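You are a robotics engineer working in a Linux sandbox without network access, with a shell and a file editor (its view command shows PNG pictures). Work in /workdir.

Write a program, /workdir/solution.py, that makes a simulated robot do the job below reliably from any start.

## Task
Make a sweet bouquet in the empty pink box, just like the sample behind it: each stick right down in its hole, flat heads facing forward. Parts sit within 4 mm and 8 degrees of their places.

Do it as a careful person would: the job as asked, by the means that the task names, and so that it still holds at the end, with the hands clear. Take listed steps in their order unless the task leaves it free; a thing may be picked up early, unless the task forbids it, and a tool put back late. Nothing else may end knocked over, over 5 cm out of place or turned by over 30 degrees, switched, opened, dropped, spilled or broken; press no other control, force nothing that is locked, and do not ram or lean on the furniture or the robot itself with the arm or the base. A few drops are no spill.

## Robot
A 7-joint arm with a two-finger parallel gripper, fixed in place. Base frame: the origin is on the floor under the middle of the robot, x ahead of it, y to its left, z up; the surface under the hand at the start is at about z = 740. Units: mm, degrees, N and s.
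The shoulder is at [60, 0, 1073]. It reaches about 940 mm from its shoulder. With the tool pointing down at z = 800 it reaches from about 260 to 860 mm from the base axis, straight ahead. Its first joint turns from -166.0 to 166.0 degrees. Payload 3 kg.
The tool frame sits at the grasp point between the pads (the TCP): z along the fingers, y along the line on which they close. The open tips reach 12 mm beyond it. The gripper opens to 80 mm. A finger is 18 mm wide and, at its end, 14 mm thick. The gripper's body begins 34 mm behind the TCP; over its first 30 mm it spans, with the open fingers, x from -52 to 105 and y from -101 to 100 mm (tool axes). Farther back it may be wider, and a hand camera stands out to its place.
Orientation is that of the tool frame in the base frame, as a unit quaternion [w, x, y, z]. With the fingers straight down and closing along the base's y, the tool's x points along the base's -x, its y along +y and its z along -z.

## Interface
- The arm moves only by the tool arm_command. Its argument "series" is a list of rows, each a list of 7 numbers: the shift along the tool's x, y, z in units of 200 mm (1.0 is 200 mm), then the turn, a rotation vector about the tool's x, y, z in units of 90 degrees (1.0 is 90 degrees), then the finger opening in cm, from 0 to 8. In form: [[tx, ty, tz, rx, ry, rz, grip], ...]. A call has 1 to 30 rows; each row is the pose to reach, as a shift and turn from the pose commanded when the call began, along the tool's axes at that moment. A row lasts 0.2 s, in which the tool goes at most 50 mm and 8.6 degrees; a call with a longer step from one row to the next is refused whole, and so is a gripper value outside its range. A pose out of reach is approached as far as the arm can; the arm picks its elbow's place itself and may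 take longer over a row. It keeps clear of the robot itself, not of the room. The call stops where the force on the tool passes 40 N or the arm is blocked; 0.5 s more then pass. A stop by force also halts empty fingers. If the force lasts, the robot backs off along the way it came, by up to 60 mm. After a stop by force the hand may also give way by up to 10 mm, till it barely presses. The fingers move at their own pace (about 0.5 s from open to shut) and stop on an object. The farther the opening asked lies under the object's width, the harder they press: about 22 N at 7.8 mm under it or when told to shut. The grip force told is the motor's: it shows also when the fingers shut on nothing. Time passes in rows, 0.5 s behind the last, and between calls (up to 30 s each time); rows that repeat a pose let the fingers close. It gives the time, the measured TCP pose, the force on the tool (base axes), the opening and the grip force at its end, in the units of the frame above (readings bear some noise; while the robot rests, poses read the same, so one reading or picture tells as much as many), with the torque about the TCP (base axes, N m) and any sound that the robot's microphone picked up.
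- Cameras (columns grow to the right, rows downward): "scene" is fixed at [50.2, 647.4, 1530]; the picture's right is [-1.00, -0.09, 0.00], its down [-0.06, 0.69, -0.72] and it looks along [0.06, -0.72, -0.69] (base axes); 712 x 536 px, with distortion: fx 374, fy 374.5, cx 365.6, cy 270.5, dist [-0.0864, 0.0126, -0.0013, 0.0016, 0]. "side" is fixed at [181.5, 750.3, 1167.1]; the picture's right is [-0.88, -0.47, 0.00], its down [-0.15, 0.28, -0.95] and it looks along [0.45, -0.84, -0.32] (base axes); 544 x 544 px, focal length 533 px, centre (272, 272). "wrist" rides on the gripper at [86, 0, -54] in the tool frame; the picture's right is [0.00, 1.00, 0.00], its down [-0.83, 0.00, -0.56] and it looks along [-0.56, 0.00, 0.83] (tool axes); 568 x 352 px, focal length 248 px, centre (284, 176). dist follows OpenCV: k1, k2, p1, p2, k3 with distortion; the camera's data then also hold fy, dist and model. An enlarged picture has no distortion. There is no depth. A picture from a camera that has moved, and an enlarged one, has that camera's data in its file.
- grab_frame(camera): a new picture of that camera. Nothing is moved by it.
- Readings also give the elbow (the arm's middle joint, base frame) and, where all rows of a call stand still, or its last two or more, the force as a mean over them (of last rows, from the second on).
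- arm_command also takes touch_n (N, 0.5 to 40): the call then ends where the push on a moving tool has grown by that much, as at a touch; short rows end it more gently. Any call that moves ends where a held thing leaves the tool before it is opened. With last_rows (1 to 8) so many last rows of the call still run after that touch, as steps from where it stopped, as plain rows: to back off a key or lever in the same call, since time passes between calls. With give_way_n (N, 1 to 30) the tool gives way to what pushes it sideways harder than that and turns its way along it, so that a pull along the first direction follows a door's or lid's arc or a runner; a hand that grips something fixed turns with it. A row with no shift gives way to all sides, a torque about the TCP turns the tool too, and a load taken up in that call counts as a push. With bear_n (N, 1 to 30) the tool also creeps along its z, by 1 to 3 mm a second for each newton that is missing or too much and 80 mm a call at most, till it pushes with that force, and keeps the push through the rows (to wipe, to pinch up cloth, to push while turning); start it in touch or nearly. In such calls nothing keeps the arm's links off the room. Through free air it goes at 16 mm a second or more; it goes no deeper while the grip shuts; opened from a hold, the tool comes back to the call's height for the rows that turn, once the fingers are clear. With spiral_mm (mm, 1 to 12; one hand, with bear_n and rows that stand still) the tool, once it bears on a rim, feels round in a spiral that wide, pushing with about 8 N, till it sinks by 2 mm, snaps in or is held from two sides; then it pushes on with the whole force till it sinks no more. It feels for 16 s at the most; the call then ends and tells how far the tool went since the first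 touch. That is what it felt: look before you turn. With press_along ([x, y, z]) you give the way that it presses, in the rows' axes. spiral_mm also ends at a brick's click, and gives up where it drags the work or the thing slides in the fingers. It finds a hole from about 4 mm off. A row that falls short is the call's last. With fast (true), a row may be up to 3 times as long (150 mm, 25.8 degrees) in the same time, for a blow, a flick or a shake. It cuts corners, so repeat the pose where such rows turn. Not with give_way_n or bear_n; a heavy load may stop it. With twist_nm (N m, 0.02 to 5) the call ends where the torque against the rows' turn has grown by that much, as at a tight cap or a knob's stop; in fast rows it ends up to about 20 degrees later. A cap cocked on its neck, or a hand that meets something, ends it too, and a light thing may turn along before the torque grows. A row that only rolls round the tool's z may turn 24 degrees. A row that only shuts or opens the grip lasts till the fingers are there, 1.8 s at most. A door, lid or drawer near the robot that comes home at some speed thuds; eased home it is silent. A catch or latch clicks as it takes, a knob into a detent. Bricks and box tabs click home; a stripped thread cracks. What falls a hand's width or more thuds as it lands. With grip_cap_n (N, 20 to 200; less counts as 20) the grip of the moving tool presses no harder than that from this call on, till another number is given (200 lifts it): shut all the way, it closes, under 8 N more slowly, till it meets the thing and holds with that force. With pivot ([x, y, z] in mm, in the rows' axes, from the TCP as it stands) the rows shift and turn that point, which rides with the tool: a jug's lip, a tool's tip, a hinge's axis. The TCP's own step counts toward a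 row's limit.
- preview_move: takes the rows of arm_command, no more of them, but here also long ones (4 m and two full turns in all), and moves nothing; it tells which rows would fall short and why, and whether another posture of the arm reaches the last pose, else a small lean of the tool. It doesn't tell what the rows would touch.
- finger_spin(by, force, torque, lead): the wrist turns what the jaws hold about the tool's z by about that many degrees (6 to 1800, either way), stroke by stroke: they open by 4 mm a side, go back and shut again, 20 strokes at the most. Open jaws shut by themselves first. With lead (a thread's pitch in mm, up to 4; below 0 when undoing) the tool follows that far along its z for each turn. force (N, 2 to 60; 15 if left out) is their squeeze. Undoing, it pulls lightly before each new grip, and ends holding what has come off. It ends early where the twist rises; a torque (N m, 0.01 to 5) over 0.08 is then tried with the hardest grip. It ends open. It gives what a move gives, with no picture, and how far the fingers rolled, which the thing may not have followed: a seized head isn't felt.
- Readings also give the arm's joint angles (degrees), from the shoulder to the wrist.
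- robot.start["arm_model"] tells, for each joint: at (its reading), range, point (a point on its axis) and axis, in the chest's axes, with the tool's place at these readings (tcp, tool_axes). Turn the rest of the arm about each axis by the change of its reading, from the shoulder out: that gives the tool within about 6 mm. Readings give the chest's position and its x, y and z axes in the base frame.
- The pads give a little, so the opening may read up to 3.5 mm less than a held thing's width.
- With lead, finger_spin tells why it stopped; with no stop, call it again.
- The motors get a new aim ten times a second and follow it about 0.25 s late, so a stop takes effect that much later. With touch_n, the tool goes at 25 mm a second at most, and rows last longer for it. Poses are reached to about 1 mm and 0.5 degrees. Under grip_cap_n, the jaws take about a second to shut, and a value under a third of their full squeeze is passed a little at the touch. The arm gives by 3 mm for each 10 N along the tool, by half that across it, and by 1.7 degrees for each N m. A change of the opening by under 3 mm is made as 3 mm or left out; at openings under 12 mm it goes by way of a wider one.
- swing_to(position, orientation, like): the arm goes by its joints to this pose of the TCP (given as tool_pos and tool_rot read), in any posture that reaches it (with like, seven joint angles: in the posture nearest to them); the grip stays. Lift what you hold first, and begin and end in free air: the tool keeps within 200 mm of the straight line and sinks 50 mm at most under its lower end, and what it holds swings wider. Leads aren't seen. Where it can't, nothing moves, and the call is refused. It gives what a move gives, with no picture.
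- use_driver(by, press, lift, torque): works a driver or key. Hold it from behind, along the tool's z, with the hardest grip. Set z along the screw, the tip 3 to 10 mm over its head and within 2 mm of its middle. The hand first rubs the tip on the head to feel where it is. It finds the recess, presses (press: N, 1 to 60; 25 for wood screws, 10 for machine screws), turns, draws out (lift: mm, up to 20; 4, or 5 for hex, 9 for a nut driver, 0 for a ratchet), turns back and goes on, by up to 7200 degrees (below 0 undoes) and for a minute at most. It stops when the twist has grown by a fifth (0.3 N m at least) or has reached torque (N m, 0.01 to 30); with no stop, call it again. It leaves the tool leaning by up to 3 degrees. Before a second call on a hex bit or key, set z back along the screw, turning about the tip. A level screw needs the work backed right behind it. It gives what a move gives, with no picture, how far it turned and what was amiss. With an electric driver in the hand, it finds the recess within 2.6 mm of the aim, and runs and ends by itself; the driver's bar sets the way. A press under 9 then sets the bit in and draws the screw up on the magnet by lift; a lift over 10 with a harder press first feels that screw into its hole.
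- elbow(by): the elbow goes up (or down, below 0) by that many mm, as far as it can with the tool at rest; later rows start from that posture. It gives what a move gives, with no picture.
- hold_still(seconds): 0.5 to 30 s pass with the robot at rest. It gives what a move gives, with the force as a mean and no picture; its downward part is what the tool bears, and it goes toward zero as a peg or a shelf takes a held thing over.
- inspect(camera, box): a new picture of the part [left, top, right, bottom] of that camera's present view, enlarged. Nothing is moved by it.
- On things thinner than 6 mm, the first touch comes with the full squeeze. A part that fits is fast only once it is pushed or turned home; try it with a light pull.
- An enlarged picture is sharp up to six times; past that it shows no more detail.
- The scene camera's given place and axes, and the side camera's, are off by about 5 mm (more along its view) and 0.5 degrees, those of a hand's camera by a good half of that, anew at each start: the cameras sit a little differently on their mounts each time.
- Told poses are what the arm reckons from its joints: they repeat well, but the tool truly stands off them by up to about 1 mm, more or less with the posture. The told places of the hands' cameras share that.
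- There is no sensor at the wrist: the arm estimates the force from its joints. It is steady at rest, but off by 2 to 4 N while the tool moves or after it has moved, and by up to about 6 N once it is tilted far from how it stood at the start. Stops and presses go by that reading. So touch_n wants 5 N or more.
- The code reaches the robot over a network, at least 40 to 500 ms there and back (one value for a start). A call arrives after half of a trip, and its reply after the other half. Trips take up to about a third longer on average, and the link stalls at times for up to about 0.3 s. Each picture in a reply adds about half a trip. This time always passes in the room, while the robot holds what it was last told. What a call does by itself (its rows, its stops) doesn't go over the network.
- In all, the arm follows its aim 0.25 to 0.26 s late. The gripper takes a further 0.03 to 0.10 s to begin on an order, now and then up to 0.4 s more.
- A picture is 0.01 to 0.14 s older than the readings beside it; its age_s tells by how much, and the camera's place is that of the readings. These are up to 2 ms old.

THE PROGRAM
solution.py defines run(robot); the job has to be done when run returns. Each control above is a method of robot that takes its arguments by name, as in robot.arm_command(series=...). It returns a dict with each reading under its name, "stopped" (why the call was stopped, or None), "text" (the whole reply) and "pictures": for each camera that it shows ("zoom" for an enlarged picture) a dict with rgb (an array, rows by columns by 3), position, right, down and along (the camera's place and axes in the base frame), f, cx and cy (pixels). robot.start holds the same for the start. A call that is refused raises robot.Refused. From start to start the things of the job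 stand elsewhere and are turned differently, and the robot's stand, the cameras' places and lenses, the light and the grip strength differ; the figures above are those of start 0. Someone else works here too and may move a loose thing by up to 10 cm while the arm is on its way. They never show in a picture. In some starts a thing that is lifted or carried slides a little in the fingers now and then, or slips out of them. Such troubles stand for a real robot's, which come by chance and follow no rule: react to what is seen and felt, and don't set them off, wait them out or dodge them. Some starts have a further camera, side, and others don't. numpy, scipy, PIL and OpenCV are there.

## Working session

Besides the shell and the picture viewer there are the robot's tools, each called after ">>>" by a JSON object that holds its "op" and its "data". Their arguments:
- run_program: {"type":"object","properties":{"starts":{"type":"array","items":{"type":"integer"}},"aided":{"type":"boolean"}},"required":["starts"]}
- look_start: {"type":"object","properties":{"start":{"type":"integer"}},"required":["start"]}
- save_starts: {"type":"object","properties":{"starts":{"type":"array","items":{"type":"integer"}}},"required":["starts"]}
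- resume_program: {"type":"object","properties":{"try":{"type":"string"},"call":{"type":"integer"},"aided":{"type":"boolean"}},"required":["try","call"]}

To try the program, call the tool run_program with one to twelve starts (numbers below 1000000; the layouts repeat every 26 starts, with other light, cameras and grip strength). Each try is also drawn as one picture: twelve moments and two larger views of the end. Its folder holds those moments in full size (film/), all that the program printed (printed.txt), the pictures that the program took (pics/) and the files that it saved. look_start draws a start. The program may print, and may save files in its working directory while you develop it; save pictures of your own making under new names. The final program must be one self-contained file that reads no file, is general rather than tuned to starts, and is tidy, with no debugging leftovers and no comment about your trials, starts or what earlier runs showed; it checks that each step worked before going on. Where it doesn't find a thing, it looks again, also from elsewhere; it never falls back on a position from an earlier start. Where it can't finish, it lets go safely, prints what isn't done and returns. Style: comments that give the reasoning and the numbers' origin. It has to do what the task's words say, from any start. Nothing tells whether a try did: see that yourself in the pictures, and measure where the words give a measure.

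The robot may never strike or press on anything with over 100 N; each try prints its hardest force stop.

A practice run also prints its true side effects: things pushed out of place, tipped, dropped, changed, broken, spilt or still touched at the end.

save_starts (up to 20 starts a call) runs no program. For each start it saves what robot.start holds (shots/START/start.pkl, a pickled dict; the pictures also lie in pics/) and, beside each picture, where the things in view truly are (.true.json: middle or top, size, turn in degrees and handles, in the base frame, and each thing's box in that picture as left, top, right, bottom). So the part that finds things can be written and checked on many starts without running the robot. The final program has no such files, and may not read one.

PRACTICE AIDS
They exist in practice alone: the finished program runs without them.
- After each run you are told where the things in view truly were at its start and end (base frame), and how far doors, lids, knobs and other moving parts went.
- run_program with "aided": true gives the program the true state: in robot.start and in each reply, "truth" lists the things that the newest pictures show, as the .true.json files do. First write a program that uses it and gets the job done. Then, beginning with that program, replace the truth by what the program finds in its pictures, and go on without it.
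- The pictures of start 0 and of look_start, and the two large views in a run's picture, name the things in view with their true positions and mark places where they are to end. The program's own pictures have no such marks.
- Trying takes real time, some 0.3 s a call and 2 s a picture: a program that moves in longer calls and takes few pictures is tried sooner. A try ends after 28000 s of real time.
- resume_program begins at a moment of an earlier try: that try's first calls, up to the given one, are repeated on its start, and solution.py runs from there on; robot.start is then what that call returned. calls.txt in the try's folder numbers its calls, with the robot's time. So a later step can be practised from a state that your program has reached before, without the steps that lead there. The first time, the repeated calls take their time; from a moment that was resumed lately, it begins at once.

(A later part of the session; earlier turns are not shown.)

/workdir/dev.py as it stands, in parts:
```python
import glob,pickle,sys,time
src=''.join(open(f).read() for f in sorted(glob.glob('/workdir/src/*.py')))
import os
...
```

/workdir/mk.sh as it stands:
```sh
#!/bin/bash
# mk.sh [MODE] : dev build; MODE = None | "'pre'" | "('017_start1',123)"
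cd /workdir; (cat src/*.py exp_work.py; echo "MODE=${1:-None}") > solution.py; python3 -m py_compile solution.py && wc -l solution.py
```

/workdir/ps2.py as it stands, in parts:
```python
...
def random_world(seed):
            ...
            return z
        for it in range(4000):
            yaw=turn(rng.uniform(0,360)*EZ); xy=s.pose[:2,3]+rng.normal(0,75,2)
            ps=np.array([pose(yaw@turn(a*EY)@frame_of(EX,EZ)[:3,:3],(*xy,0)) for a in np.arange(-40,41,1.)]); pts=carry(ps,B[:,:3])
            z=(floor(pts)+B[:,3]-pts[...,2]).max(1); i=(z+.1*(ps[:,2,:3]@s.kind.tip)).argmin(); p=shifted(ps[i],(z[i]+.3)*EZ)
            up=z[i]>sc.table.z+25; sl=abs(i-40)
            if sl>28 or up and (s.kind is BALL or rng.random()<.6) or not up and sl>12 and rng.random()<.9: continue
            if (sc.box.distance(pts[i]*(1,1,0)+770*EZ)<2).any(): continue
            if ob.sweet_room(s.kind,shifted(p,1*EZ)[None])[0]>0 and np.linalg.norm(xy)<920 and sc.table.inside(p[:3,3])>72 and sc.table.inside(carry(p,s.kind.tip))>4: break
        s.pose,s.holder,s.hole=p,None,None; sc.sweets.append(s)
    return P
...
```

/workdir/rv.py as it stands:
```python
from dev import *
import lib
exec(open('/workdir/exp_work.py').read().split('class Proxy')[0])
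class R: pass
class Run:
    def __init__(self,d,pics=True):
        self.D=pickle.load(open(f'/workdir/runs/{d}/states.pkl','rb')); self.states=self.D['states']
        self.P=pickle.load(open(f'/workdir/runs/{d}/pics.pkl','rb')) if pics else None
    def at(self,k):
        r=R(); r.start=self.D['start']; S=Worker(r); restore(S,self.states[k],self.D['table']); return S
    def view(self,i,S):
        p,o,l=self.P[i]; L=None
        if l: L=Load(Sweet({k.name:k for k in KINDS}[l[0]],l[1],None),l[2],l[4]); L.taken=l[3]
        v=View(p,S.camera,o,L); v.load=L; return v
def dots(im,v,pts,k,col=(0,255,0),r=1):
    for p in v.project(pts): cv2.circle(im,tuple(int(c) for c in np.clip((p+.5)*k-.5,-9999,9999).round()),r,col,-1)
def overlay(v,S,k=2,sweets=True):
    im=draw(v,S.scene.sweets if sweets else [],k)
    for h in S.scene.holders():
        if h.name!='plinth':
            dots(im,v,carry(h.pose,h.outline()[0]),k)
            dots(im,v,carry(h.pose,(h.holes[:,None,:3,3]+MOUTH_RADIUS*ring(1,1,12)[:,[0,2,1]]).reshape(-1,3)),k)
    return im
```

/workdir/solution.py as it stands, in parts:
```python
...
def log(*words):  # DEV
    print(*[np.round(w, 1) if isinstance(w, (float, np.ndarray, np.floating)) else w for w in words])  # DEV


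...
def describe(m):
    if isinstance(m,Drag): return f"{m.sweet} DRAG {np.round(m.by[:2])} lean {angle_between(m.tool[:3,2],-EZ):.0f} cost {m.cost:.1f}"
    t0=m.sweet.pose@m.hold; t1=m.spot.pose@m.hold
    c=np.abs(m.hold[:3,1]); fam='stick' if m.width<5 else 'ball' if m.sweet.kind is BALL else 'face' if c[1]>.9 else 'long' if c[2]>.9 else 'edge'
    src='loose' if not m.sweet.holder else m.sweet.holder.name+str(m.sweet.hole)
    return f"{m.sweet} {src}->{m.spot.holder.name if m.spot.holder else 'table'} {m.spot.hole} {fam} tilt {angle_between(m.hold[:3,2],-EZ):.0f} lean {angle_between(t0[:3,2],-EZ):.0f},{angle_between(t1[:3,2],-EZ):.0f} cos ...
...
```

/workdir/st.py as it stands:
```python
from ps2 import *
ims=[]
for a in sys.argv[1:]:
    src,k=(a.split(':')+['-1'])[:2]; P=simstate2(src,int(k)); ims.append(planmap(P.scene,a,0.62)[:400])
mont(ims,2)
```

```bash
cd /workdir && sed -i 's/np.linalg.norm(xy)<920/np.linalg.norm(xy-(60,0))<875/' ps2.py && cat src/h_scene.py
```

```text
# ---------------------------------------------------------------- what is known of the scene

class Scene:
    """The table and the things on it, as the pictures have shown them so far."""

    def __init__(self, model):
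        self.model, self.table = model, None
        # A stick left quite upright may fall into its hole's corner, 4.5 mm off at a tall
        # one's middle. Leaned a little, it rests against a side, as those in the fan do.
        self.box, self.sample, self.stands = bouquet_box("box", 0.7 * PLAY), bouquet_box("sample"), []
        self.sweets = []        # those of the kit, wherever they are
        self.pattern = []       # those of the sample

    def holders(self):
        found = [holder for holder in (self.box, *self.stands, self.sample) if holder.pose is not None]
        return found + [plinth(self.sample)] if self.sample.pose is not None else found

    def obstacles(self, without=(), also=()):
        sweets = [sweet for sweet in (*self.sweets, *self.pattern, *also) if sweet not in without]
        return Obstacles(self.model, self.table, self.holders(), sweets)

    def free_holes(self, holder):
        taken = {sweet.hole for sweet in self.sweets + self.pattern if sweet.holder is holder}
        return [hole for hole in range(len(holder.holes)) if hole not in taken]

    def wanted(self, hole):
        """The sample's sweet in a hole."""
        return next((sweet for sweet in self.pattern if sweet.hole == hole), None)

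    def placed(self, sweet):
        return sweet.holder is self.box and str(sweet) == str(self.wanted(sweet.hole))

    def unfilled(self):
        filled = {sweet.hole for sweet in self.sweets if self.placed(sweet)}
        return sorted(sweet.hole for sweet in self.pattern if sweet.hole not in filled)

    def kit(self):
        """The sweets that may be moved: those of the sample's sorts that are not in place yet."""
        sorts = {str(self.wanted(hole)) for hole in self.unfilled()}
        return [sweet for sweet in self.sweets if str(sweet) in sorts and not self.placed(sweet)]

    def refit_holder(self, holder, views, reaches=(4, 2, 1.5), known=False, calibrate=False):
        """Fits a block anew, with the sweets in it. It is left as it was if it does not fit
        (False) or is not in view (None). A known block that has stayed scores over 0.5."""
        before = holder.pose
        share = fit_holder(holder, views, reaches, self.free_holes(holder), known=known, calibrate=calibrate)
        if share is None or share < (0.4 if known else 0.15):
            holder.pose = before
            return None if share is None else False
        for sweet in self.sweets:
            if sweet.holder is holder:
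                sweet.pose = holder.pose @ inverse(before) @ sweet.pose
        return True

    def find_box(self, views):
        """Other white patches (the card, the sample) show no holes: the box's are 0.2 to 0.5
        darker. When it is sought anew, most of them may be filled, but the sample is known."""
        places = [snap_to_holes(self.box, place, views) for place in search_holder(self.box, views, self.table.z + self.box.size[2])
                  if not self.pattern or self.sample.distance(place[:3, 3]) > 30]
        contrasts = [np.percentile(hole_contrast(self.box, place, views), 95 if self.pattern else 70) for place in places]
        self.box.pose = places[int(np.argmax(contrasts))] if max(contrasts, default=0) > 0.1 else None
        if self.box.pose is not None and not self.refit_holder(self.box, views, (8, 4, 2)):
            self.box.pose = None

    def find_stands(self, views):
        """A stand is nearly square, so only the fit of its rims tells which way it lies."""
        for place in search_holder(stand(), views, self.table.z + stand().size[2]):
            if self.table.inside(place[:3, 3]) > 50 and all(other.distance(place[:3, 3]) > 50 for other in self.holders()):
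                blocks = stand(), stand()
                for block, yaw in zip(blocks, (0, 90)):
                    block.pose = snap_to_holes(block, place @ pose(turn(yaw * EZ)), views)
                shares = [fit_holder(block, views, (4, 2, 1.5)) or 0 for block in blocks]
                if max(shares) > 0.25:
                    self.stands.append(blocks[int(np.argmax(shares))])

    def blind(self, view, sweet):
        return blind_spots(view, sweet, self.sweets + self.pattern, self.holders())

    def clear_views(self, sweet, views):
        """The views that show the most of a sweet, eight at the most, and their blind spots."""
        rated = []
        for view in views:
            if view.frames(sweet.pose[:3, 3], 10):
                blind = self.blind(view, sweet)
                rated.append((colour_share(sweet, [view], [blind])[1] * view.scale(sweet.pose[:3, 3]), view, blind))
        rated = sorted(rated, key=lambda entry: -entry[0])[:8]
        return [entry[1] for entry in rated], [entry[2] for entry in rated]

    def lying_flat(self, sweet):
        """The pose near a sweet's in which it lies flat on the table or a block, if there is one."""
        middle, up = sweet.pose[:3, 3], sweet.pose[:3, 2]
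        levels = [self.table.z] + [holder.pose[2, 3] for holder in self.holders()]
        gaps = np.array(levels) + sweet.kind.half[1] - middle[2]
        gap = gaps[np.abs(gaps).argmin()]
        if abs(gap) < 3 and sweet.kind is BALL:
            return shifted(sweet.pose, gap * EZ)
        if abs(gap) < 3 and abs(up[2]) < 0.04 and abs(sweet.pose[2, 1]) > 0.96:
            return frame_of(up * (1, 1, 0), sweet.pose[2, 1] * EZ, middle + gap * EZ)
        return None

    def sunk(self, sweet):
        """How deep a sweet's stick would lie in the table or in a block, apart from its holes."""
        stick = carry(sweet.pose, np.outer(span(0.3, 1, 0.05), sweet.kind.tip))
        depths = [self.table.z - stick[:, 2]]
        for holder in (holder for holder in self.holders() if len(holder.holes)):
            from_holes = np.linalg.norm(carry(inverse(holder.pose @ holder.holes), stick)[..., :2], axis=-1).min(0)
            depths.append(-holder.distance(stick) * (from_holes > MOUTH_RADIUS))
        return np.max(depths)

    def refit(self, sweet, views, blinds, loosely=False):
        """Fits a sweet within what its support leaves free. Gives how well it fits, from 0
        to 1 (true ones score over 0.3), or None if too little of it is in view. For a sweet
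        that is known, a third of its colour will do, as glare may take the rest."""
        def coloured():
            return min(1, colour_share(sweet, views, blinds)[0] * (1 if loosely else 3))

        if colour_share(sweet, views, blinds)[1] < 0.4:
            return None
        if sweet.holder:        # a stick is loose in its hole by 2 degrees, about the hole's middle
            anchor = sweet.holder.pose @ sweet.holder.holes[sweet.hole] @ pose(pos=-HOLE_DEPTH / 2 * EZ)
            spin = 20 if len(views) > 1 else 3      # one view hardly shows how a face is turned
            return fit_sweet(sweet, views, blinds, anchor, (0.7, 0.7, 1, 1.5, 1.5, spin))[0] * coloured()
        leeway = (10, 10, 10, 15, 15, 15) if loosely else (4, 4, 1, 1.5, 1.5, 5)
        outline, stick = fit_sweet(sweet, views, blinds, pose(pos=sweet.pose[:3, 3]), leeway)
        flat = self.lying_flat(sweet)
        if flat is not None:
            sweet.pose, tilt = flat, 2 if sweet.kind is BALL else 0.2
            fit_sweet(sweet, views, blinds, pose(pos=flat[:3, 3]), (4, 4, 0.1, tilt, tilt, 5), (2.5, 2))
        return outline * coloured() * min(1, 0.3 + stick) * np.clip(1 - self.sunk(sweet) / 15, 0.2, 1)

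    def rate(self, sweet, views):
        """Fits a sweet that is only supposed so far, from other beginnings too if need be."""
        views, blinds = self.clear_views(sweet, views)
        slides = [] if sweet.holder else [pose(pos=side * sweet.kind.half[2] / 2 * EZ) for side in (-1, 1)]
        spins = [] if sweet.kind is BALL else [pose(turn(angle * EZ)) for angle in (-50, 50, 90)]
        best = (0, sweet.pose)
        for place in sweet.pose @ np.array([np.eye(4), *slides, *spins]):
            sweet.pose = place
            if best[0] < 0.45 and colour_share(sweet, views, blinds)[0] > 0.3:
                quality = self.refit(sweet, views, blinds, loosely=True) or 0
                best = max(best, (quality, sweet.pose), key=lambda entry: entry[0])
        sweet.pose = best[1]
        return best[0] and best[0] * (1 - colour_around(sweet, views, blinds)) ** 2

    def admit(self, supposed, views, into, least=0.25):
        """Takes up the supposed sweets that fit and have their place to themselves, best
        first; a stick in a hole is likelier than a loose one."""
        def crowded(sweet):
            return any(np.linalg.norm((sweet.pose - other.pose)[:3, 3]) < (22 if alike(sweet.colour, other.colour) else 10)
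                       or sweet.holder and (sweet.holder, sweet.hole) == (other.holder, other.hole)
                       for other in self.sweets + self.pattern)

        supposed = [sweet for sweet in supposed if not crowded(sweet)]
        for sweet in supposed:
            sweet.quality = self.rate(sweet, views)
        for sweet in sorted(supposed, key=lambda sweet: -sweet.quality - 0.15 * bool(sweet.holder)):
            if sweet.quality > least and not crowded(sweet):
                into.append(sweet)

    def read_holes(self, holder, views, into):
        """Supposes each sort in each free hole. Sweets that are known hide others, so it
        is done till nothing more turns up."""
        count = -1
        while count < len(into):
            count = len(into)
            supposed = [Sweet(kind, colour, holder.seat(hole, kind), holder, hole)
                        for hole in self.free_holes(holder) for kind, colour in SORTS]
            self.admit([sweet for sweet in supposed if colour_share(sweet, views)[0] > 0.2], views, into)

    def bearers(self, colour, middle, views):
        """The sweets that a head of this colour at this place may belong to. A stick hardly
        shows against the white box, so there it is supposed all round."""
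        on_box = self.box.distance(middle) < 20 and middle[2] > self.box.pose[2, 3]
        supposed, level = [], [turn(about * EZ) @ EX for about in range(0, 360, 15) if on_box]
        for kind in [kind for kind in KINDS if colour in kind.colours]:
            supposed += [Sweet(kind, colour, frame_of(-way, EZ, middle))
                         for way in stick_directions(kind, middle, views, self.holders(), self.table) + level]
            supposed += [Sweet(kind, colour, holder.seat(hole, kind), holder, hole)
                         for holder in (self.box, *self.stands) for hole in self.free_holes(holder)
                         if np.linalg.norm(holder.seat(hole, kind)[:3, 3] - middle) < 10]
        return supposed

    def find_strays(self, views):
        heads = []
        for colour, middle in stray_heads(views, self.sweets + self.pattern, self.holders(), self.table):
            if all(other != colour or np.linalg.norm(middle - place) > 15 for other, place in heads):
                heads.append((colour, middle))
        self.admit([sweet for head in heads for sweet in self.bearers(*head, views)], views, self.sweets)

    def review(self, sweet, views):
        """Decides anew, with close views, what a loose head belongs to, if to a sweet at all."""
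        self.sweets.remove(sweet)
        count = len(self.sweets)
        self.admit([sweet] + self.bearers(sweet.colour, sweet.pose[:3, 3], views), views, self.sweets,
                   0.25 if sweet.kind is BOW else 0.35)
        del self.sweets[count + 1:]
        for found in self.sweets[count:]:
            found.seen_close = True

    def find_sweets(self, views):
        """Keeps the known sweets that are still in their places and looks for the others."""
        for sweet in list(self.sweets):
            quality = self.refit(sweet, *self.clear_views(sweet, views))
            if quality is not None and quality < 0.2:
                self.sweets.remove(sweet)
        for _ in range(2):
            for holder in (self.box, *self.stands):
                self.read_holes(holder, views, self.sweets)
            self.find_strays(views)

    def lacking(self, load=None):
        """The sorts of the sample of which the kit has shown too few."""
        held = [load.sweet] if load else []
        wanted, found = (Counter(map(str, sweets)) for sweets in (self.pattern, self.sweets + held))
        return list(wanted - found)


class Unfinished(Exception):
    """The job cannot be carried on."""


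class Surprise(Exception):
    """Something is not as the scene has it, near a place or else at the work in hand."""

    def __init__(self, message, place=None):
        super().__init__(message)
        self.place = place


class Surveyor:
    """Takes the camera about and keeps the scene up to date."""

    def __init__(self, robot):
        self.robot, self.arm, self.camera = robot, Arm(robot), Camera(robot.start["pictures"]["wrist"])
        self.scene = Scene(self.arm.model)

    def picture(self, target=None, width=None):
        """The wrist camera's whole view, or so many mm of it round a target."""
        camera, arm = self.camera, self.arm
        if width is None:
            picture = self.robot.grab_frame(camera="wrist")["pictures"]["wrist"]
        else:
            local = carry(inverse(arm.measured() @ MOUNT), target)
            half = camera.size / 2 * np.clip(width * camera.f / local[2] / camera.size[0], 1 / 6, 1)
            middle = np.clip(camera.centre + camera.f * local[:2] / local[2], half, camera.size - half)
            box = np.rint(np.r_[middle - half, middle + half]).astype(int).tolist()
            picture = self.robot.inspect(camera="wrist", box=box)["pictures"]["zoom"]
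        return View(picture, camera, arm.width(), arm.load)

    def travel(self, goal, obstacles):
        """Goes to a pose by a clear way; False if there is none."""
        for wary, step in ((False, 40), (True, 15)):
            way = find_way(self.arm, obstacles, self.arm.aim, goal, self.arm.span(), self.arm.load, wary)
            if way is not None:
                break
        for station in way or []:
            if not self.arm.move(station, step):
                if self.arm.reading["stopped"]:
                    raise Surprise(f"the arm was stopped on its way ({self.arm.reading['stopped']})", self.arm.aim[:3, 3])
                return False
        if way:
            self.arm.settle()
        return way is not None

    def look(self, target, distance, direction=EZ, width=None):
        """A list with one view of the target, or with none if the camera cannot get there."""
        obstacles = self.scene.obstacles()
        for tool in view_poses(self.arm, obstacles, target, distance, unit(direction))[:12:3]:
            if self.travel(tool, obstacles):
                return [self.picture(target, width)]
        return []

    def look_round(self, target, distance, width, count, first=0, slant=30):
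        """Views of a target from evenly spread sides."""
        bearings = heading(-target) + first + (np.arange(count) - (count - 1) / 2) * 360 / max(count, 3)
        return [view for bearing in bearings
                for view in self.look(target, distance, turn(bearing * EZ) @ turn(slant * EY) @ EZ, width)]

    def close_views(self, sweet, first=0):
        return self.look_round(carry(sweet.pose, sweet.kind.tip / 3), 250, 300, 2, first, 25)

    def first_look(self):
        """Nothing is known of the room yet but that the way back toward the base is free. From
        there, three views of 98 degrees each, 50 apart, show the table and its walls."""
        views = [View(self.robot.start["pictures"]["wrist"], self.camera, self.arm.width())]
        outward = self.arm.aim[:3, 3] * (1, 1, 0)
        place = 330 * unit(outward) + (TABLE_Z + 380) * EZ
        self.arm.move(pose(self.arm.aim[:3, :3], place))
        for aside in (-50, 0, 50):
            self.arm.move(pose(turn((heading(outward) + aside) * EZ) @ DOWN, place))
            views.append(self.picture())
        self.scene.table = Table(views, TABLE_Z)
        if not self.scene.table.found:
            raise Unfinished("the table was not found")
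        return views

    def tour(self, attempt):
        """Views from above of the table round the box, every 190 mm; each attempt has its
        own places and goes farther. From 430 mm the hand passes over all that is not yet known."""
        table, box = self.scene.table, self.scene.box
        middle = 650 * unit(self.arm.aim[:3, 3] * (1, 1, 0)) if box.pose is None else box.pose[:3, 3] * (1, 1, 0)
        steps = 190 * (np.arange(-4, 5) + 0.5 * (attempt % 2))
        around = lattice(steps + 63 * (attempt // 2), steps, [0]) @ table.axes.T
        targets = middle + around[np.linalg.norm(around, axis=1) < 450 + 100 * attempt] + table.z * EZ
        radius = np.linalg.norm(targets[:, :2], axis=1)
        wanted = (radius > 420) & (radius < 950) & (table.inside(targets) > 60) & (table.pillar_distance(targets) > -80)
        targets, views = list(targets[wanted]), []
        while targets:
            target = targets.pop(int(np.argmin(np.linalg.norm(targets - self.arm.aim[:3, 3], axis=1))))
            views += self.look(target, 430)
        return views

    def calibrate(self, views):
        """The box's holes, seen from all sides, tell how the camera really sits. Gives all the
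        views so far; but if the box has been moved meanwhile, those are void and it begins anew."""
        scene, box, camera = self.scene, self.scene.box, self.camera
        close = self.look_round(box.pose[:3, 3], 290, 340, 4)
        scene.refit_holder(box, views + close, (8, 4, 4, 2, 1.5, 1.5), calibrate=True)
        camera.calibrated = True
        if not close or not scene.refit_holder(box, close, known=True):
            camera.calibrated, camera.error, box.pose = False, np.eye(4), None
            return self.first_look()
        scene.table = Table(views + close, box.pose[2, 3] - box.size[2])
        return views + close

    def read_sample(self, views):
        scene, sample = self.scene, self.scene.sample
        search_sample(sample, views, scene.table.z + PLINTH_HEIGHT + sample.size[2], scene.box)
        if sample.pose is None:
            return []
        middle, close = carry(sample.pose, 50 * EZ), []
        for aside in (-25, 25):
            close += self.look(middle, 330, sample.pose[:3, :3] @ turn(aside * EY) @ (0, -0.6, 1), 420)
        scene.pattern.clear()
        scene.refit_holder(sample, views + close, (8, 4, 2))
        scene.read_holes(sample, views + close, scene.pattern)
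        return close

    def survey(self, near=None):
        """Finds all that the job needs, looking again from elsewhere for what is lacking.
        Where a place is given, it looks there first."""
        scene = self.scene
        first = scene.table is None
        views = self.first_look() if first else []
        for attempt in range(0 if near is None else -1, 4):
            if first and scene.box.pose is None:
                scene.find_box(views)
            views += self.tour(attempt) if attempt >= 0 else self.look_round(near * (1, 1, 0) + scene.table.z * EZ, 430, None, 3, slant=18)
            if first:
                scene.table = Table(views, scene.table.z)
            for holder in (scene.box, *scene.stands):
                if holder.pose is not None and scene.refit_holder(holder, views, (6, 3, 1.5), known=not first) is False:
                    holder.pose = None
            scene.stands = [block for block in scene.stands if block.pose is not None]
            scene.sweets = [sweet for sweet in scene.sweets if not sweet.holder or sweet.holder.pose is not None]
            if scene.box.pose is None:
                scene.find_box(views)
            if scene.box.pose is not None and not self.camera.calibrated:
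                views = self.calibrate(views)
            if scene.box.pose is None:
                continue
            scene.find_stands(views)
            if first and (attempt or scene.free_holes(scene.sample)):
                views += self.read_sample(views)
            if first:
                scene.table.set_pillars(scene.holders(), scene.sweets)
            scene.find_sweets(views)
            for sweet in [sweet for sweet in scene.sweets if not sweet.holder and not sweet.seen_close]:
                views += self.close_views(sweet, 90 * attempt)
                scene.review(sweet, views)
            if scene.lacking(self.arm.load):
                scene.find_sweets(views)
            if first:
                scene.table.set_pillars(scene.holders(), scene.sweets)
            if not scene.lacking(self.arm.load) and not (first and scene.free_holes(scene.sample)):
                return
        if scene.box.pose is None or not scene.pattern:
            raise Unfinished("the empty box or the sample was not found")
```

```bash
cd /workdir && cat > fin.sh <<'E'
#!/bin/bash
# final build: src without the DEV lines
cd /workdir; python3 - <<'P'
import glob,re
s=''.join(l for f in sorted(glob.glob('src/*.py')) for l in open(f) if '# DEV' not in l)
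open('solution.py','w').write(re.sub(r'\n{4,}','\n\n\n',s))
P
python3 -m py_compile solution.py && wc -l solution.py; grep -n "log(\|describe(" solution.py | grep -v "np.log("; python3 -m pyflakes solution.py 2>/dev/null
E
chmod +x fin.sh; ./fin.sh; head -40 solution.py; sleep 500; cat v/ps/r{52..129}.txt 2>/dev/null| grep "^==\|STUCK \|Error" | awk '$3>27 || /STUCK|Error/'; ls -t v/ps/*.txt | head -1
```

```text
2705 solution.py
459:# Colours are told by two log ratios, a = log(red / green) and b = log(green / blue), taken
import functools
import itertools
from collections import Counter

import cv2
import numpy as np
from scipy import ndimage
from scipy.optimize import least_squares
from scipy.spatial import cKDTree
from scipy.spatial.transform import Rotation

# ---------------------------------------------------------------- geometry

EX, EY, EZ = np.eye(3)
DOWN = np.diag([-1.0, 1.0, -1.0])       # fingers down, closing along the base's y


def unit(v):
    v = np.asarray(v, float)
    return v / np.maximum(np.linalg.norm(v, axis=-1, keepdims=True), 1e-9)


def turn(vector):
    """Rotation matrix of a rotation vector in degrees."""
    return Rotation.from_rotvec(vector, degrees=True).as_matrix()


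def turn_of(matrix):
    return Rotation.from_matrix(matrix).as_rotvec(degrees=True)


def pose(rot=None, pos=(0, 0, 0)):
    """4x4 pose; takes stacks of rotations and places as well."""
    rot = np.eye(3) if rot is None else np.asarray(rot, float)
    pos = np.asarray(pos, float)
    out = np.zeros(np.broadcast_shapes(rot.shape[:-2], pos.shape[:-1]) + (4, 4))
    out[..., :3, :3], out[..., :3, 3], out[..., 3, 3] = rot, pos, 1
    return out


== r68 29 moves 142 s drags 3 table 1 emptied 0 unsquared [0] 
v/ps/r83.txt
```

```bash
cd /workdir && sleep 575; ls -t v/ps/*.txt | head -1
```

```text
v/ps/r100.txt
```

```bash
cd /workdir && sleep 575; ls -t v/ps/*.txt | head -1
```

```text
v/ps/r117.txt
```

```bash
cd /workdir && sleep 500; cat v/ps/r{52..129}.txt 2>/dev/null| grep "^==\|STUCK \|Error" | awk '$3>27 || /STUCK|Error/'; ls -t v/ps/*.txt | head -1
```

```text
== r68 29 moves 142 s drags 3 table 1 emptied 0 unsquared [0] 
== r107 18 moves 221 s drags 0 table 0 emptied 0 unsquared [0] STUCK
   STUCK [5] [('red ball', None, [561.0, 347.0, 755.0], 0)]
== r109 28 moves 98 s drags 1 table 1 emptied 0 unsquared [] 
== r127 30 moves 120 s drags 3 table 2 emptied 0 unsquared [0] 
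v/ps/r127.txt
```

```bash
cd /workdir && python3 st.py r107 r107:0 2>&1 | tail -3; python3 why2.py r107:0 | grep -A7 "red ball"; cut -c1-100 v/ps/r107.txt | head -8
```

```text
r107:0 red ball [561.4 347.4 754.8] r 660.0 inside 358.0 out [ 0.  0. 52.]
   pick hand -11.4 links 5.0 slack -1.0 w 4.0 lean 10.0 [  24.   37.    9.  123.   -1.   12. -209.]
   pick hand -11.4 links 5.0 slack 45.0 w 4.0 lean 10.0 [ 29.  36.   5. 123.   9.  12. -36.]
   pick hand -13.0 links 9.0 slack 12.0 w 27.0 lean 10.0 [ 41.  41.  -4. 109. -13.  33. 107.]
   pick hand -13.2 links 14.0 slack 55.0 w 27.0 lean 12.0 [ 43.  39.  -7. 115. -17.  22. -59.]
   press hand -6.2 links 25.0 slack 60.0 lean 30.0
   press hand -6.2 links 25.0 slack 60.0 lean 30.0
   drawn [1, 2, 23, 4, 1, 0, 0, 0, 0, 0, 0, 2, 5, 1, 1, 1, 1, 1] 0
== r107 18 moves 221 s drags 0 table 0 emptied 0 unsquared [0] STUCK
    0 red ball stand2->box 1 ball tilt 15 lean 18,20 cost 0.5 8s
    1 yellow ball stand0->box 2 ball tilt 15 lean 16,8 cost 0.5 7s
    2 green ball stand0->box 3 ball tilt 15 lean 17,17 cost 0.5 7s
    3 yellow ball stand2->box 4 ball tilt 15 lean 15,21 cost 0.5 7s
    4 pink swirl stand3->box 7 edge tilt 15 lean 16,16 cost 2.0 10s
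    5 pink swirl box7->box 7 face tilt 0 lean 4,4 cost 0.0 0s
    6 blue swirl stand5->box 9 face tilt 0 lean 1,12 cost 0.0 10s
```

View /workdir/v/a.png

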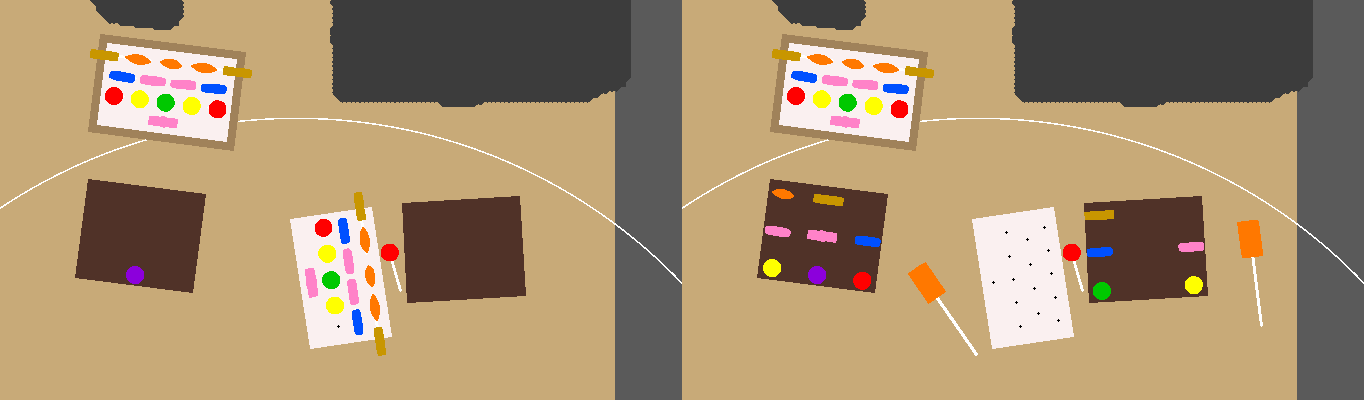

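```bash
cd /workdir; sleep 60; pkill -f ps2.py; ./fin.sh; ls runs/035_start154
```

```text
2705 solution.py
459:# Colours are told by two log ratios, a = log(red / green) and b = log(green / blue), taken
calls.txt
film
film.png
log.txt
pics
pics.pkl
printed.txt
solution.py
states.pkl
```

>>> {"op": "run_program", "data": {"starts": [141,149]}}

```text
start 141: the program ran to its end; ended at 1484 s after 592 calls; force stops 0; side effects: none; picture: runs/036_start141/film.png
truly, at the start (base frame, mm): bouquet box middle [550.0, 359.0, 762.0], turned 63.0 degrees; ball lollipop middle [244.0, 581.0, 785.0], turned -44.0 degrees; ball lollipop middle [351.0, 478.0, 785.0], turned -44.0 degrees; swirl lollipop middle [288.0, 625.0, 806.0], turned -44.0 degrees; bow pick middle [341.0, 574.0, 774.0], turned -44.0 degrees; swirl lollipop middle [394.0, 523.0, 806.0], turned -44.0 degrees; toffee pick middle [331.0, 668.0, 831.0], turned -44.0 degrees; star pick middle [384.0, 616.0, 828.0], turned -44.0 degrees; toffee pick middle [491.0, 557.0, 747.0], turned -174.0 degrees; ball lollipop middle [637.0, 201.0, 785.0], turned -45.0 degrees; ball lollipop middle [689.0, 149.0, 785.0], turned -45.0 degrees; ball lollipop middle [662.0, 35.0, 753.0], turned -55.0 degrees; swirl lollipop middle [637.0, 308.0, 746.0], turned 149.0 degrees; swirl lollipop middle [895.0, 162.0, 753.0], turned -46.0 degrees; star pick middle [725.0, 287.0, 828.0], turned -45.0 degrees; toffee pick middle [881.0, 176.0, 747.0], turned -175.0 degrees
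truly, at the end (base frame, mm): bouquet box middle [550.0, 359.0, 762.0], turned 63.0 degrees; ball lollipop middle [547.0, 316.0, 793.0], turned -86.0 degrees; ball lollipop middle [600.0, 423.0, 792.0], turned -111.0 degrees; swirl lollipop middle [525.0, 345.0, 815.0], turned -116.0 degrees; bow pick middle [593.0, 339.0, 783.0], turned -117.0 degrees; swirl lollipop middle [506.0, 305.0, 813.0], turned -116.0 degrees; toffee pick middle [486.0, 337.0, 839.0], turned -116.0 degrees; star pick middle [467.0, 298.0, 833.0], turned -117.0 degrees; toffee pick middle [509.0, 384.0, 840.0], turned 63.0 degrees; ball lollipop middle [564.0, 354.0, 794.0], turned -118.0 degrees; ball lollipop middle [529.0, 282.0, 792.0], turned -75.0 degrees; ball lollipop middle [582.0, 388.0, 793.0], turned -137.0 degrees; swirl lollipop middle [566.0, 427.0, 813.0], turned 63.0 degrees; swirl lollipop middle [546.0, 389.0, 815.0], turned -117.0 degrees; star pick middle [550.0, 463.0, 833.0], turned -117.0 degrees; toffee pick middle [530.0, 424.0, 839.0], turned 63.0 degrees
The bouquet is made: 15 sweets stand as in the sample.

start 149: the program ran to its end; ended at 1864 s after 739 calls; force stops 0; side effects: none; picture: runs/036_start149/film.png
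truly, at the start (base frame, mm): bouquet box middle [650.0, -74.0, 762.0], turned 86.0 degrees; ball lollipop middle [538.0, 289.0, 785.0], turned -87.0 degrees; ball lollipop middle [546.0, 140.0, 785.0], turned -87.0 degrees; swirl lollipop middle [600.0, 290.0, 806.0], turned -87.0 degrees; bow pick middle [604.0, 217.0, 774.0], turned -87.0 degrees; swirl lollipop middle [657.0, 111.0, 782.0], turned 155.0 degrees; toffee pick middle [661.0, 293.0, 831.0], turned -87.0 degrees; star pick middle [664.0, 218.0, 828.0], turned -87.0 degrees; toffee pick middle [727.0, 162.0, 747.0], turned -3.0 degrees; ball lollipop middle [542.0, -258.0, 785.0], turned -90.0 degrees; ball lollipop middle [488.0, -308.0, 753.0], turned 148.0 degrees; ball lollipop middle [431.0, -406.0, 753.0], turned -121.0 degrees; swirl lollipop middle [604.0, -258.0, 806.0], turned -90.0 degrees; swirl lollipop middle [763.0, -334.0, 746.0], turned -22.0 degrees; star pick middle [665.0, -259.0, 828.0], turned -90.0 degrees; toffee pick middle [711.0, -440.0, 747.0], turned 129.0 degrees
truly, at the end (base frame, mm): bouquet box middle [650.0, -73.0, 762.0], turned 86.0 degrees; ball lollipop middle [662.0, -115.0, 793.0], turned -5.0 degrees; ball lollipop middle [672.0, 4.0, 792.0], turned -87.0 degrees; swirl lollipop middle [635.0, -48.0, 815.0], turned -93.0 degrees; bow pick middle [697.0, -76.0, 783.0], turned -94.0 degrees; swirl lollipop middle [629.0, -140.0, 813.0], turned 85.0 degrees; toffee pick middle [600.0, -119.0, 839.0], turned -94.0 degrees; star pick middle [597.0, -162.0, 833.0], turned -94.0 degrees; toffee pick middle [604.0, -67.0, 840.0], turned -94.0 degrees; ball lollipop middle [665.0, -73.0, 794.0], turned -69.0 degrees; ball lollipop middle [661.0, -153.0,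 792.0], turned 31.0 degrees; ball lollipop middle [668.0, -34.0, 793.0], turned 95.0 degrees; swirl lollipop middle [639.0, -4.0, 813.0], turned 86.0 degrees; swirl lollipop middle [632.0, -96.0, 815.0], turned -94.0 degrees; star pick middle [610.0, 22.0, 833.0], turned -94.0 degrees; toffee pick middle [607.0, -21.0, 839.0], turned 86.0 degrees
The bouquet is made: 15 sweets stand as in the sample.
```

```bash
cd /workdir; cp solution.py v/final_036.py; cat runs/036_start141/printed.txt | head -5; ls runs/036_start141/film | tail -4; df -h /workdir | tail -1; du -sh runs
```

```text
The bouquet is made: 15 sweets stand as in the sample.
08_926s.png
09_1097s.png
10_1291s.png
11_1484s.png
/dev/vda        252G  4.7G   77G   6% /
1.9G	runs
```

View /workdir/runs/036_start141/film.png

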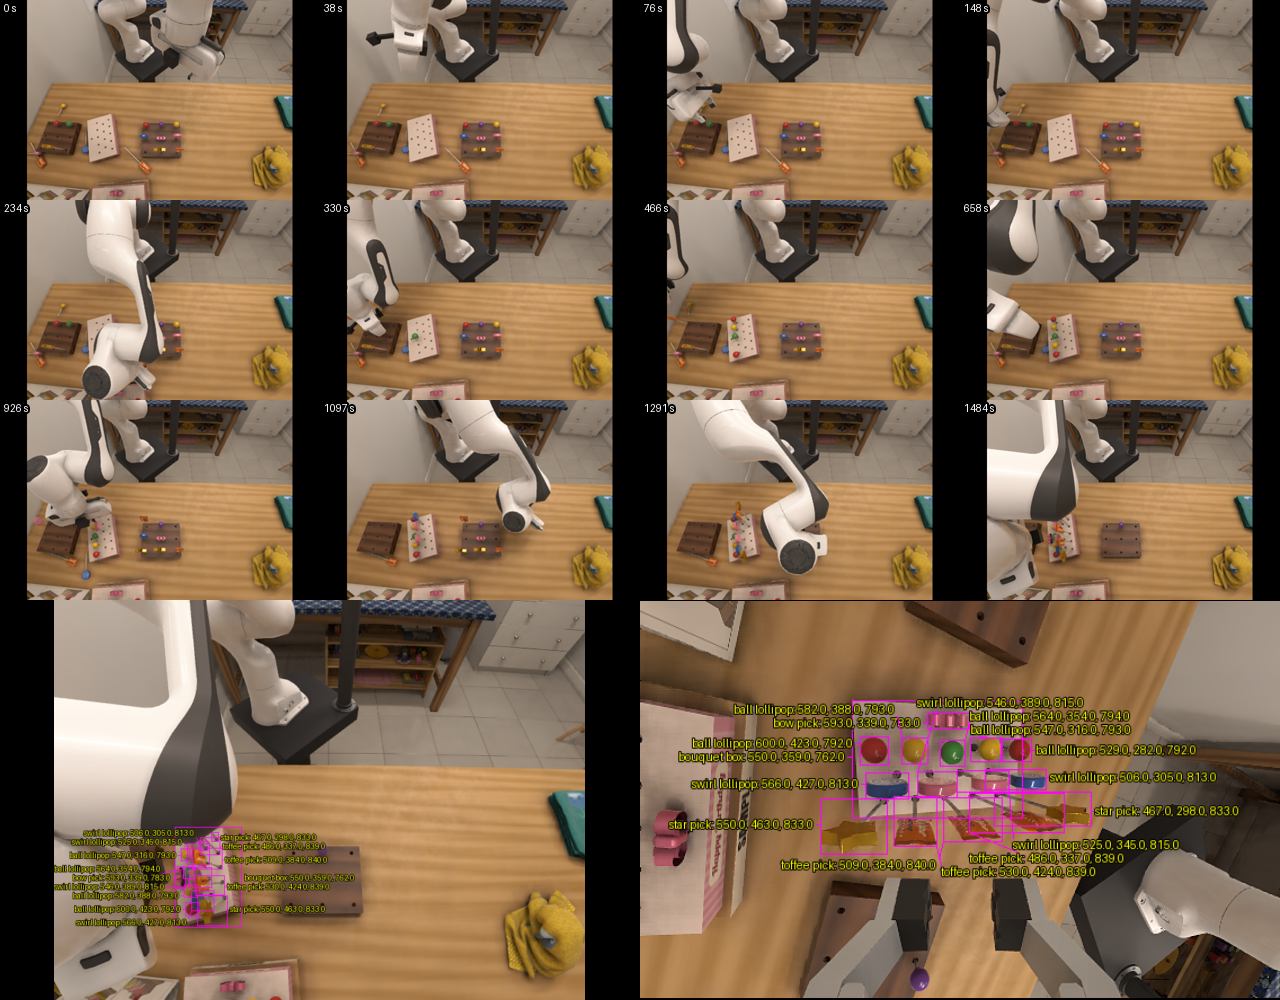

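```bash
cd /workdir && ./mk.sh && cat lg.sh stops.py
```

```text
2841 solution.py
#!/bin/bash
# lg.sh RUN... : short digest of logs
for d in "$@"; do echo "== $d"; python3 - "$d" <<'P'
import sys,re
L=open(f'/workdir/runs/{sys.argv[1]}/log.txt').read().splitlines(); steps=[]
for l in L:
    if l.startswith('#') or not steps: steps.append([])
    steps[-1].append(l)
for s in steps:
    downs=[l.split()[1] for l in s if l.startswith('   down')]
    odd=[l[:170] for l in s if l.startswith(('SURPRISE','SURVEY','Not','Stopped','While','Trace','SHAKE')) or 'Error' in l]
    h=s[0]; cost=float(h.split('cost ')[1].split()[0]) if 'cost ' in h else 0
    if odd or len(downs)>2 or cost>25 or re.search(r'box(\d+)->',h): print(re.sub(r' call \d+| plan 0s','',h)[:110] if h.startswith('#') else '','|',' '.join(downs)); [print('    ',o) for o in odd]
P
done
import sys,pickle,numpy as np
for d in sys.argv[1:]:
    D=pickle.load(open(f'/workdir/runs/{d}/states.pkl','rb')); marks=[s['calls'] for s in D['states']]
    for i,(n,k,r) in enumerate(D['calls']):
        st=r.get('stopped')
        if st and not k.get('touch_n') or st and '40' in st: print(d,'call',i,'step',sum(m<=i for m in marks)-1,st[:110],r['tool_pos'],r['contact_force'],k.get('touch_n'))
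```

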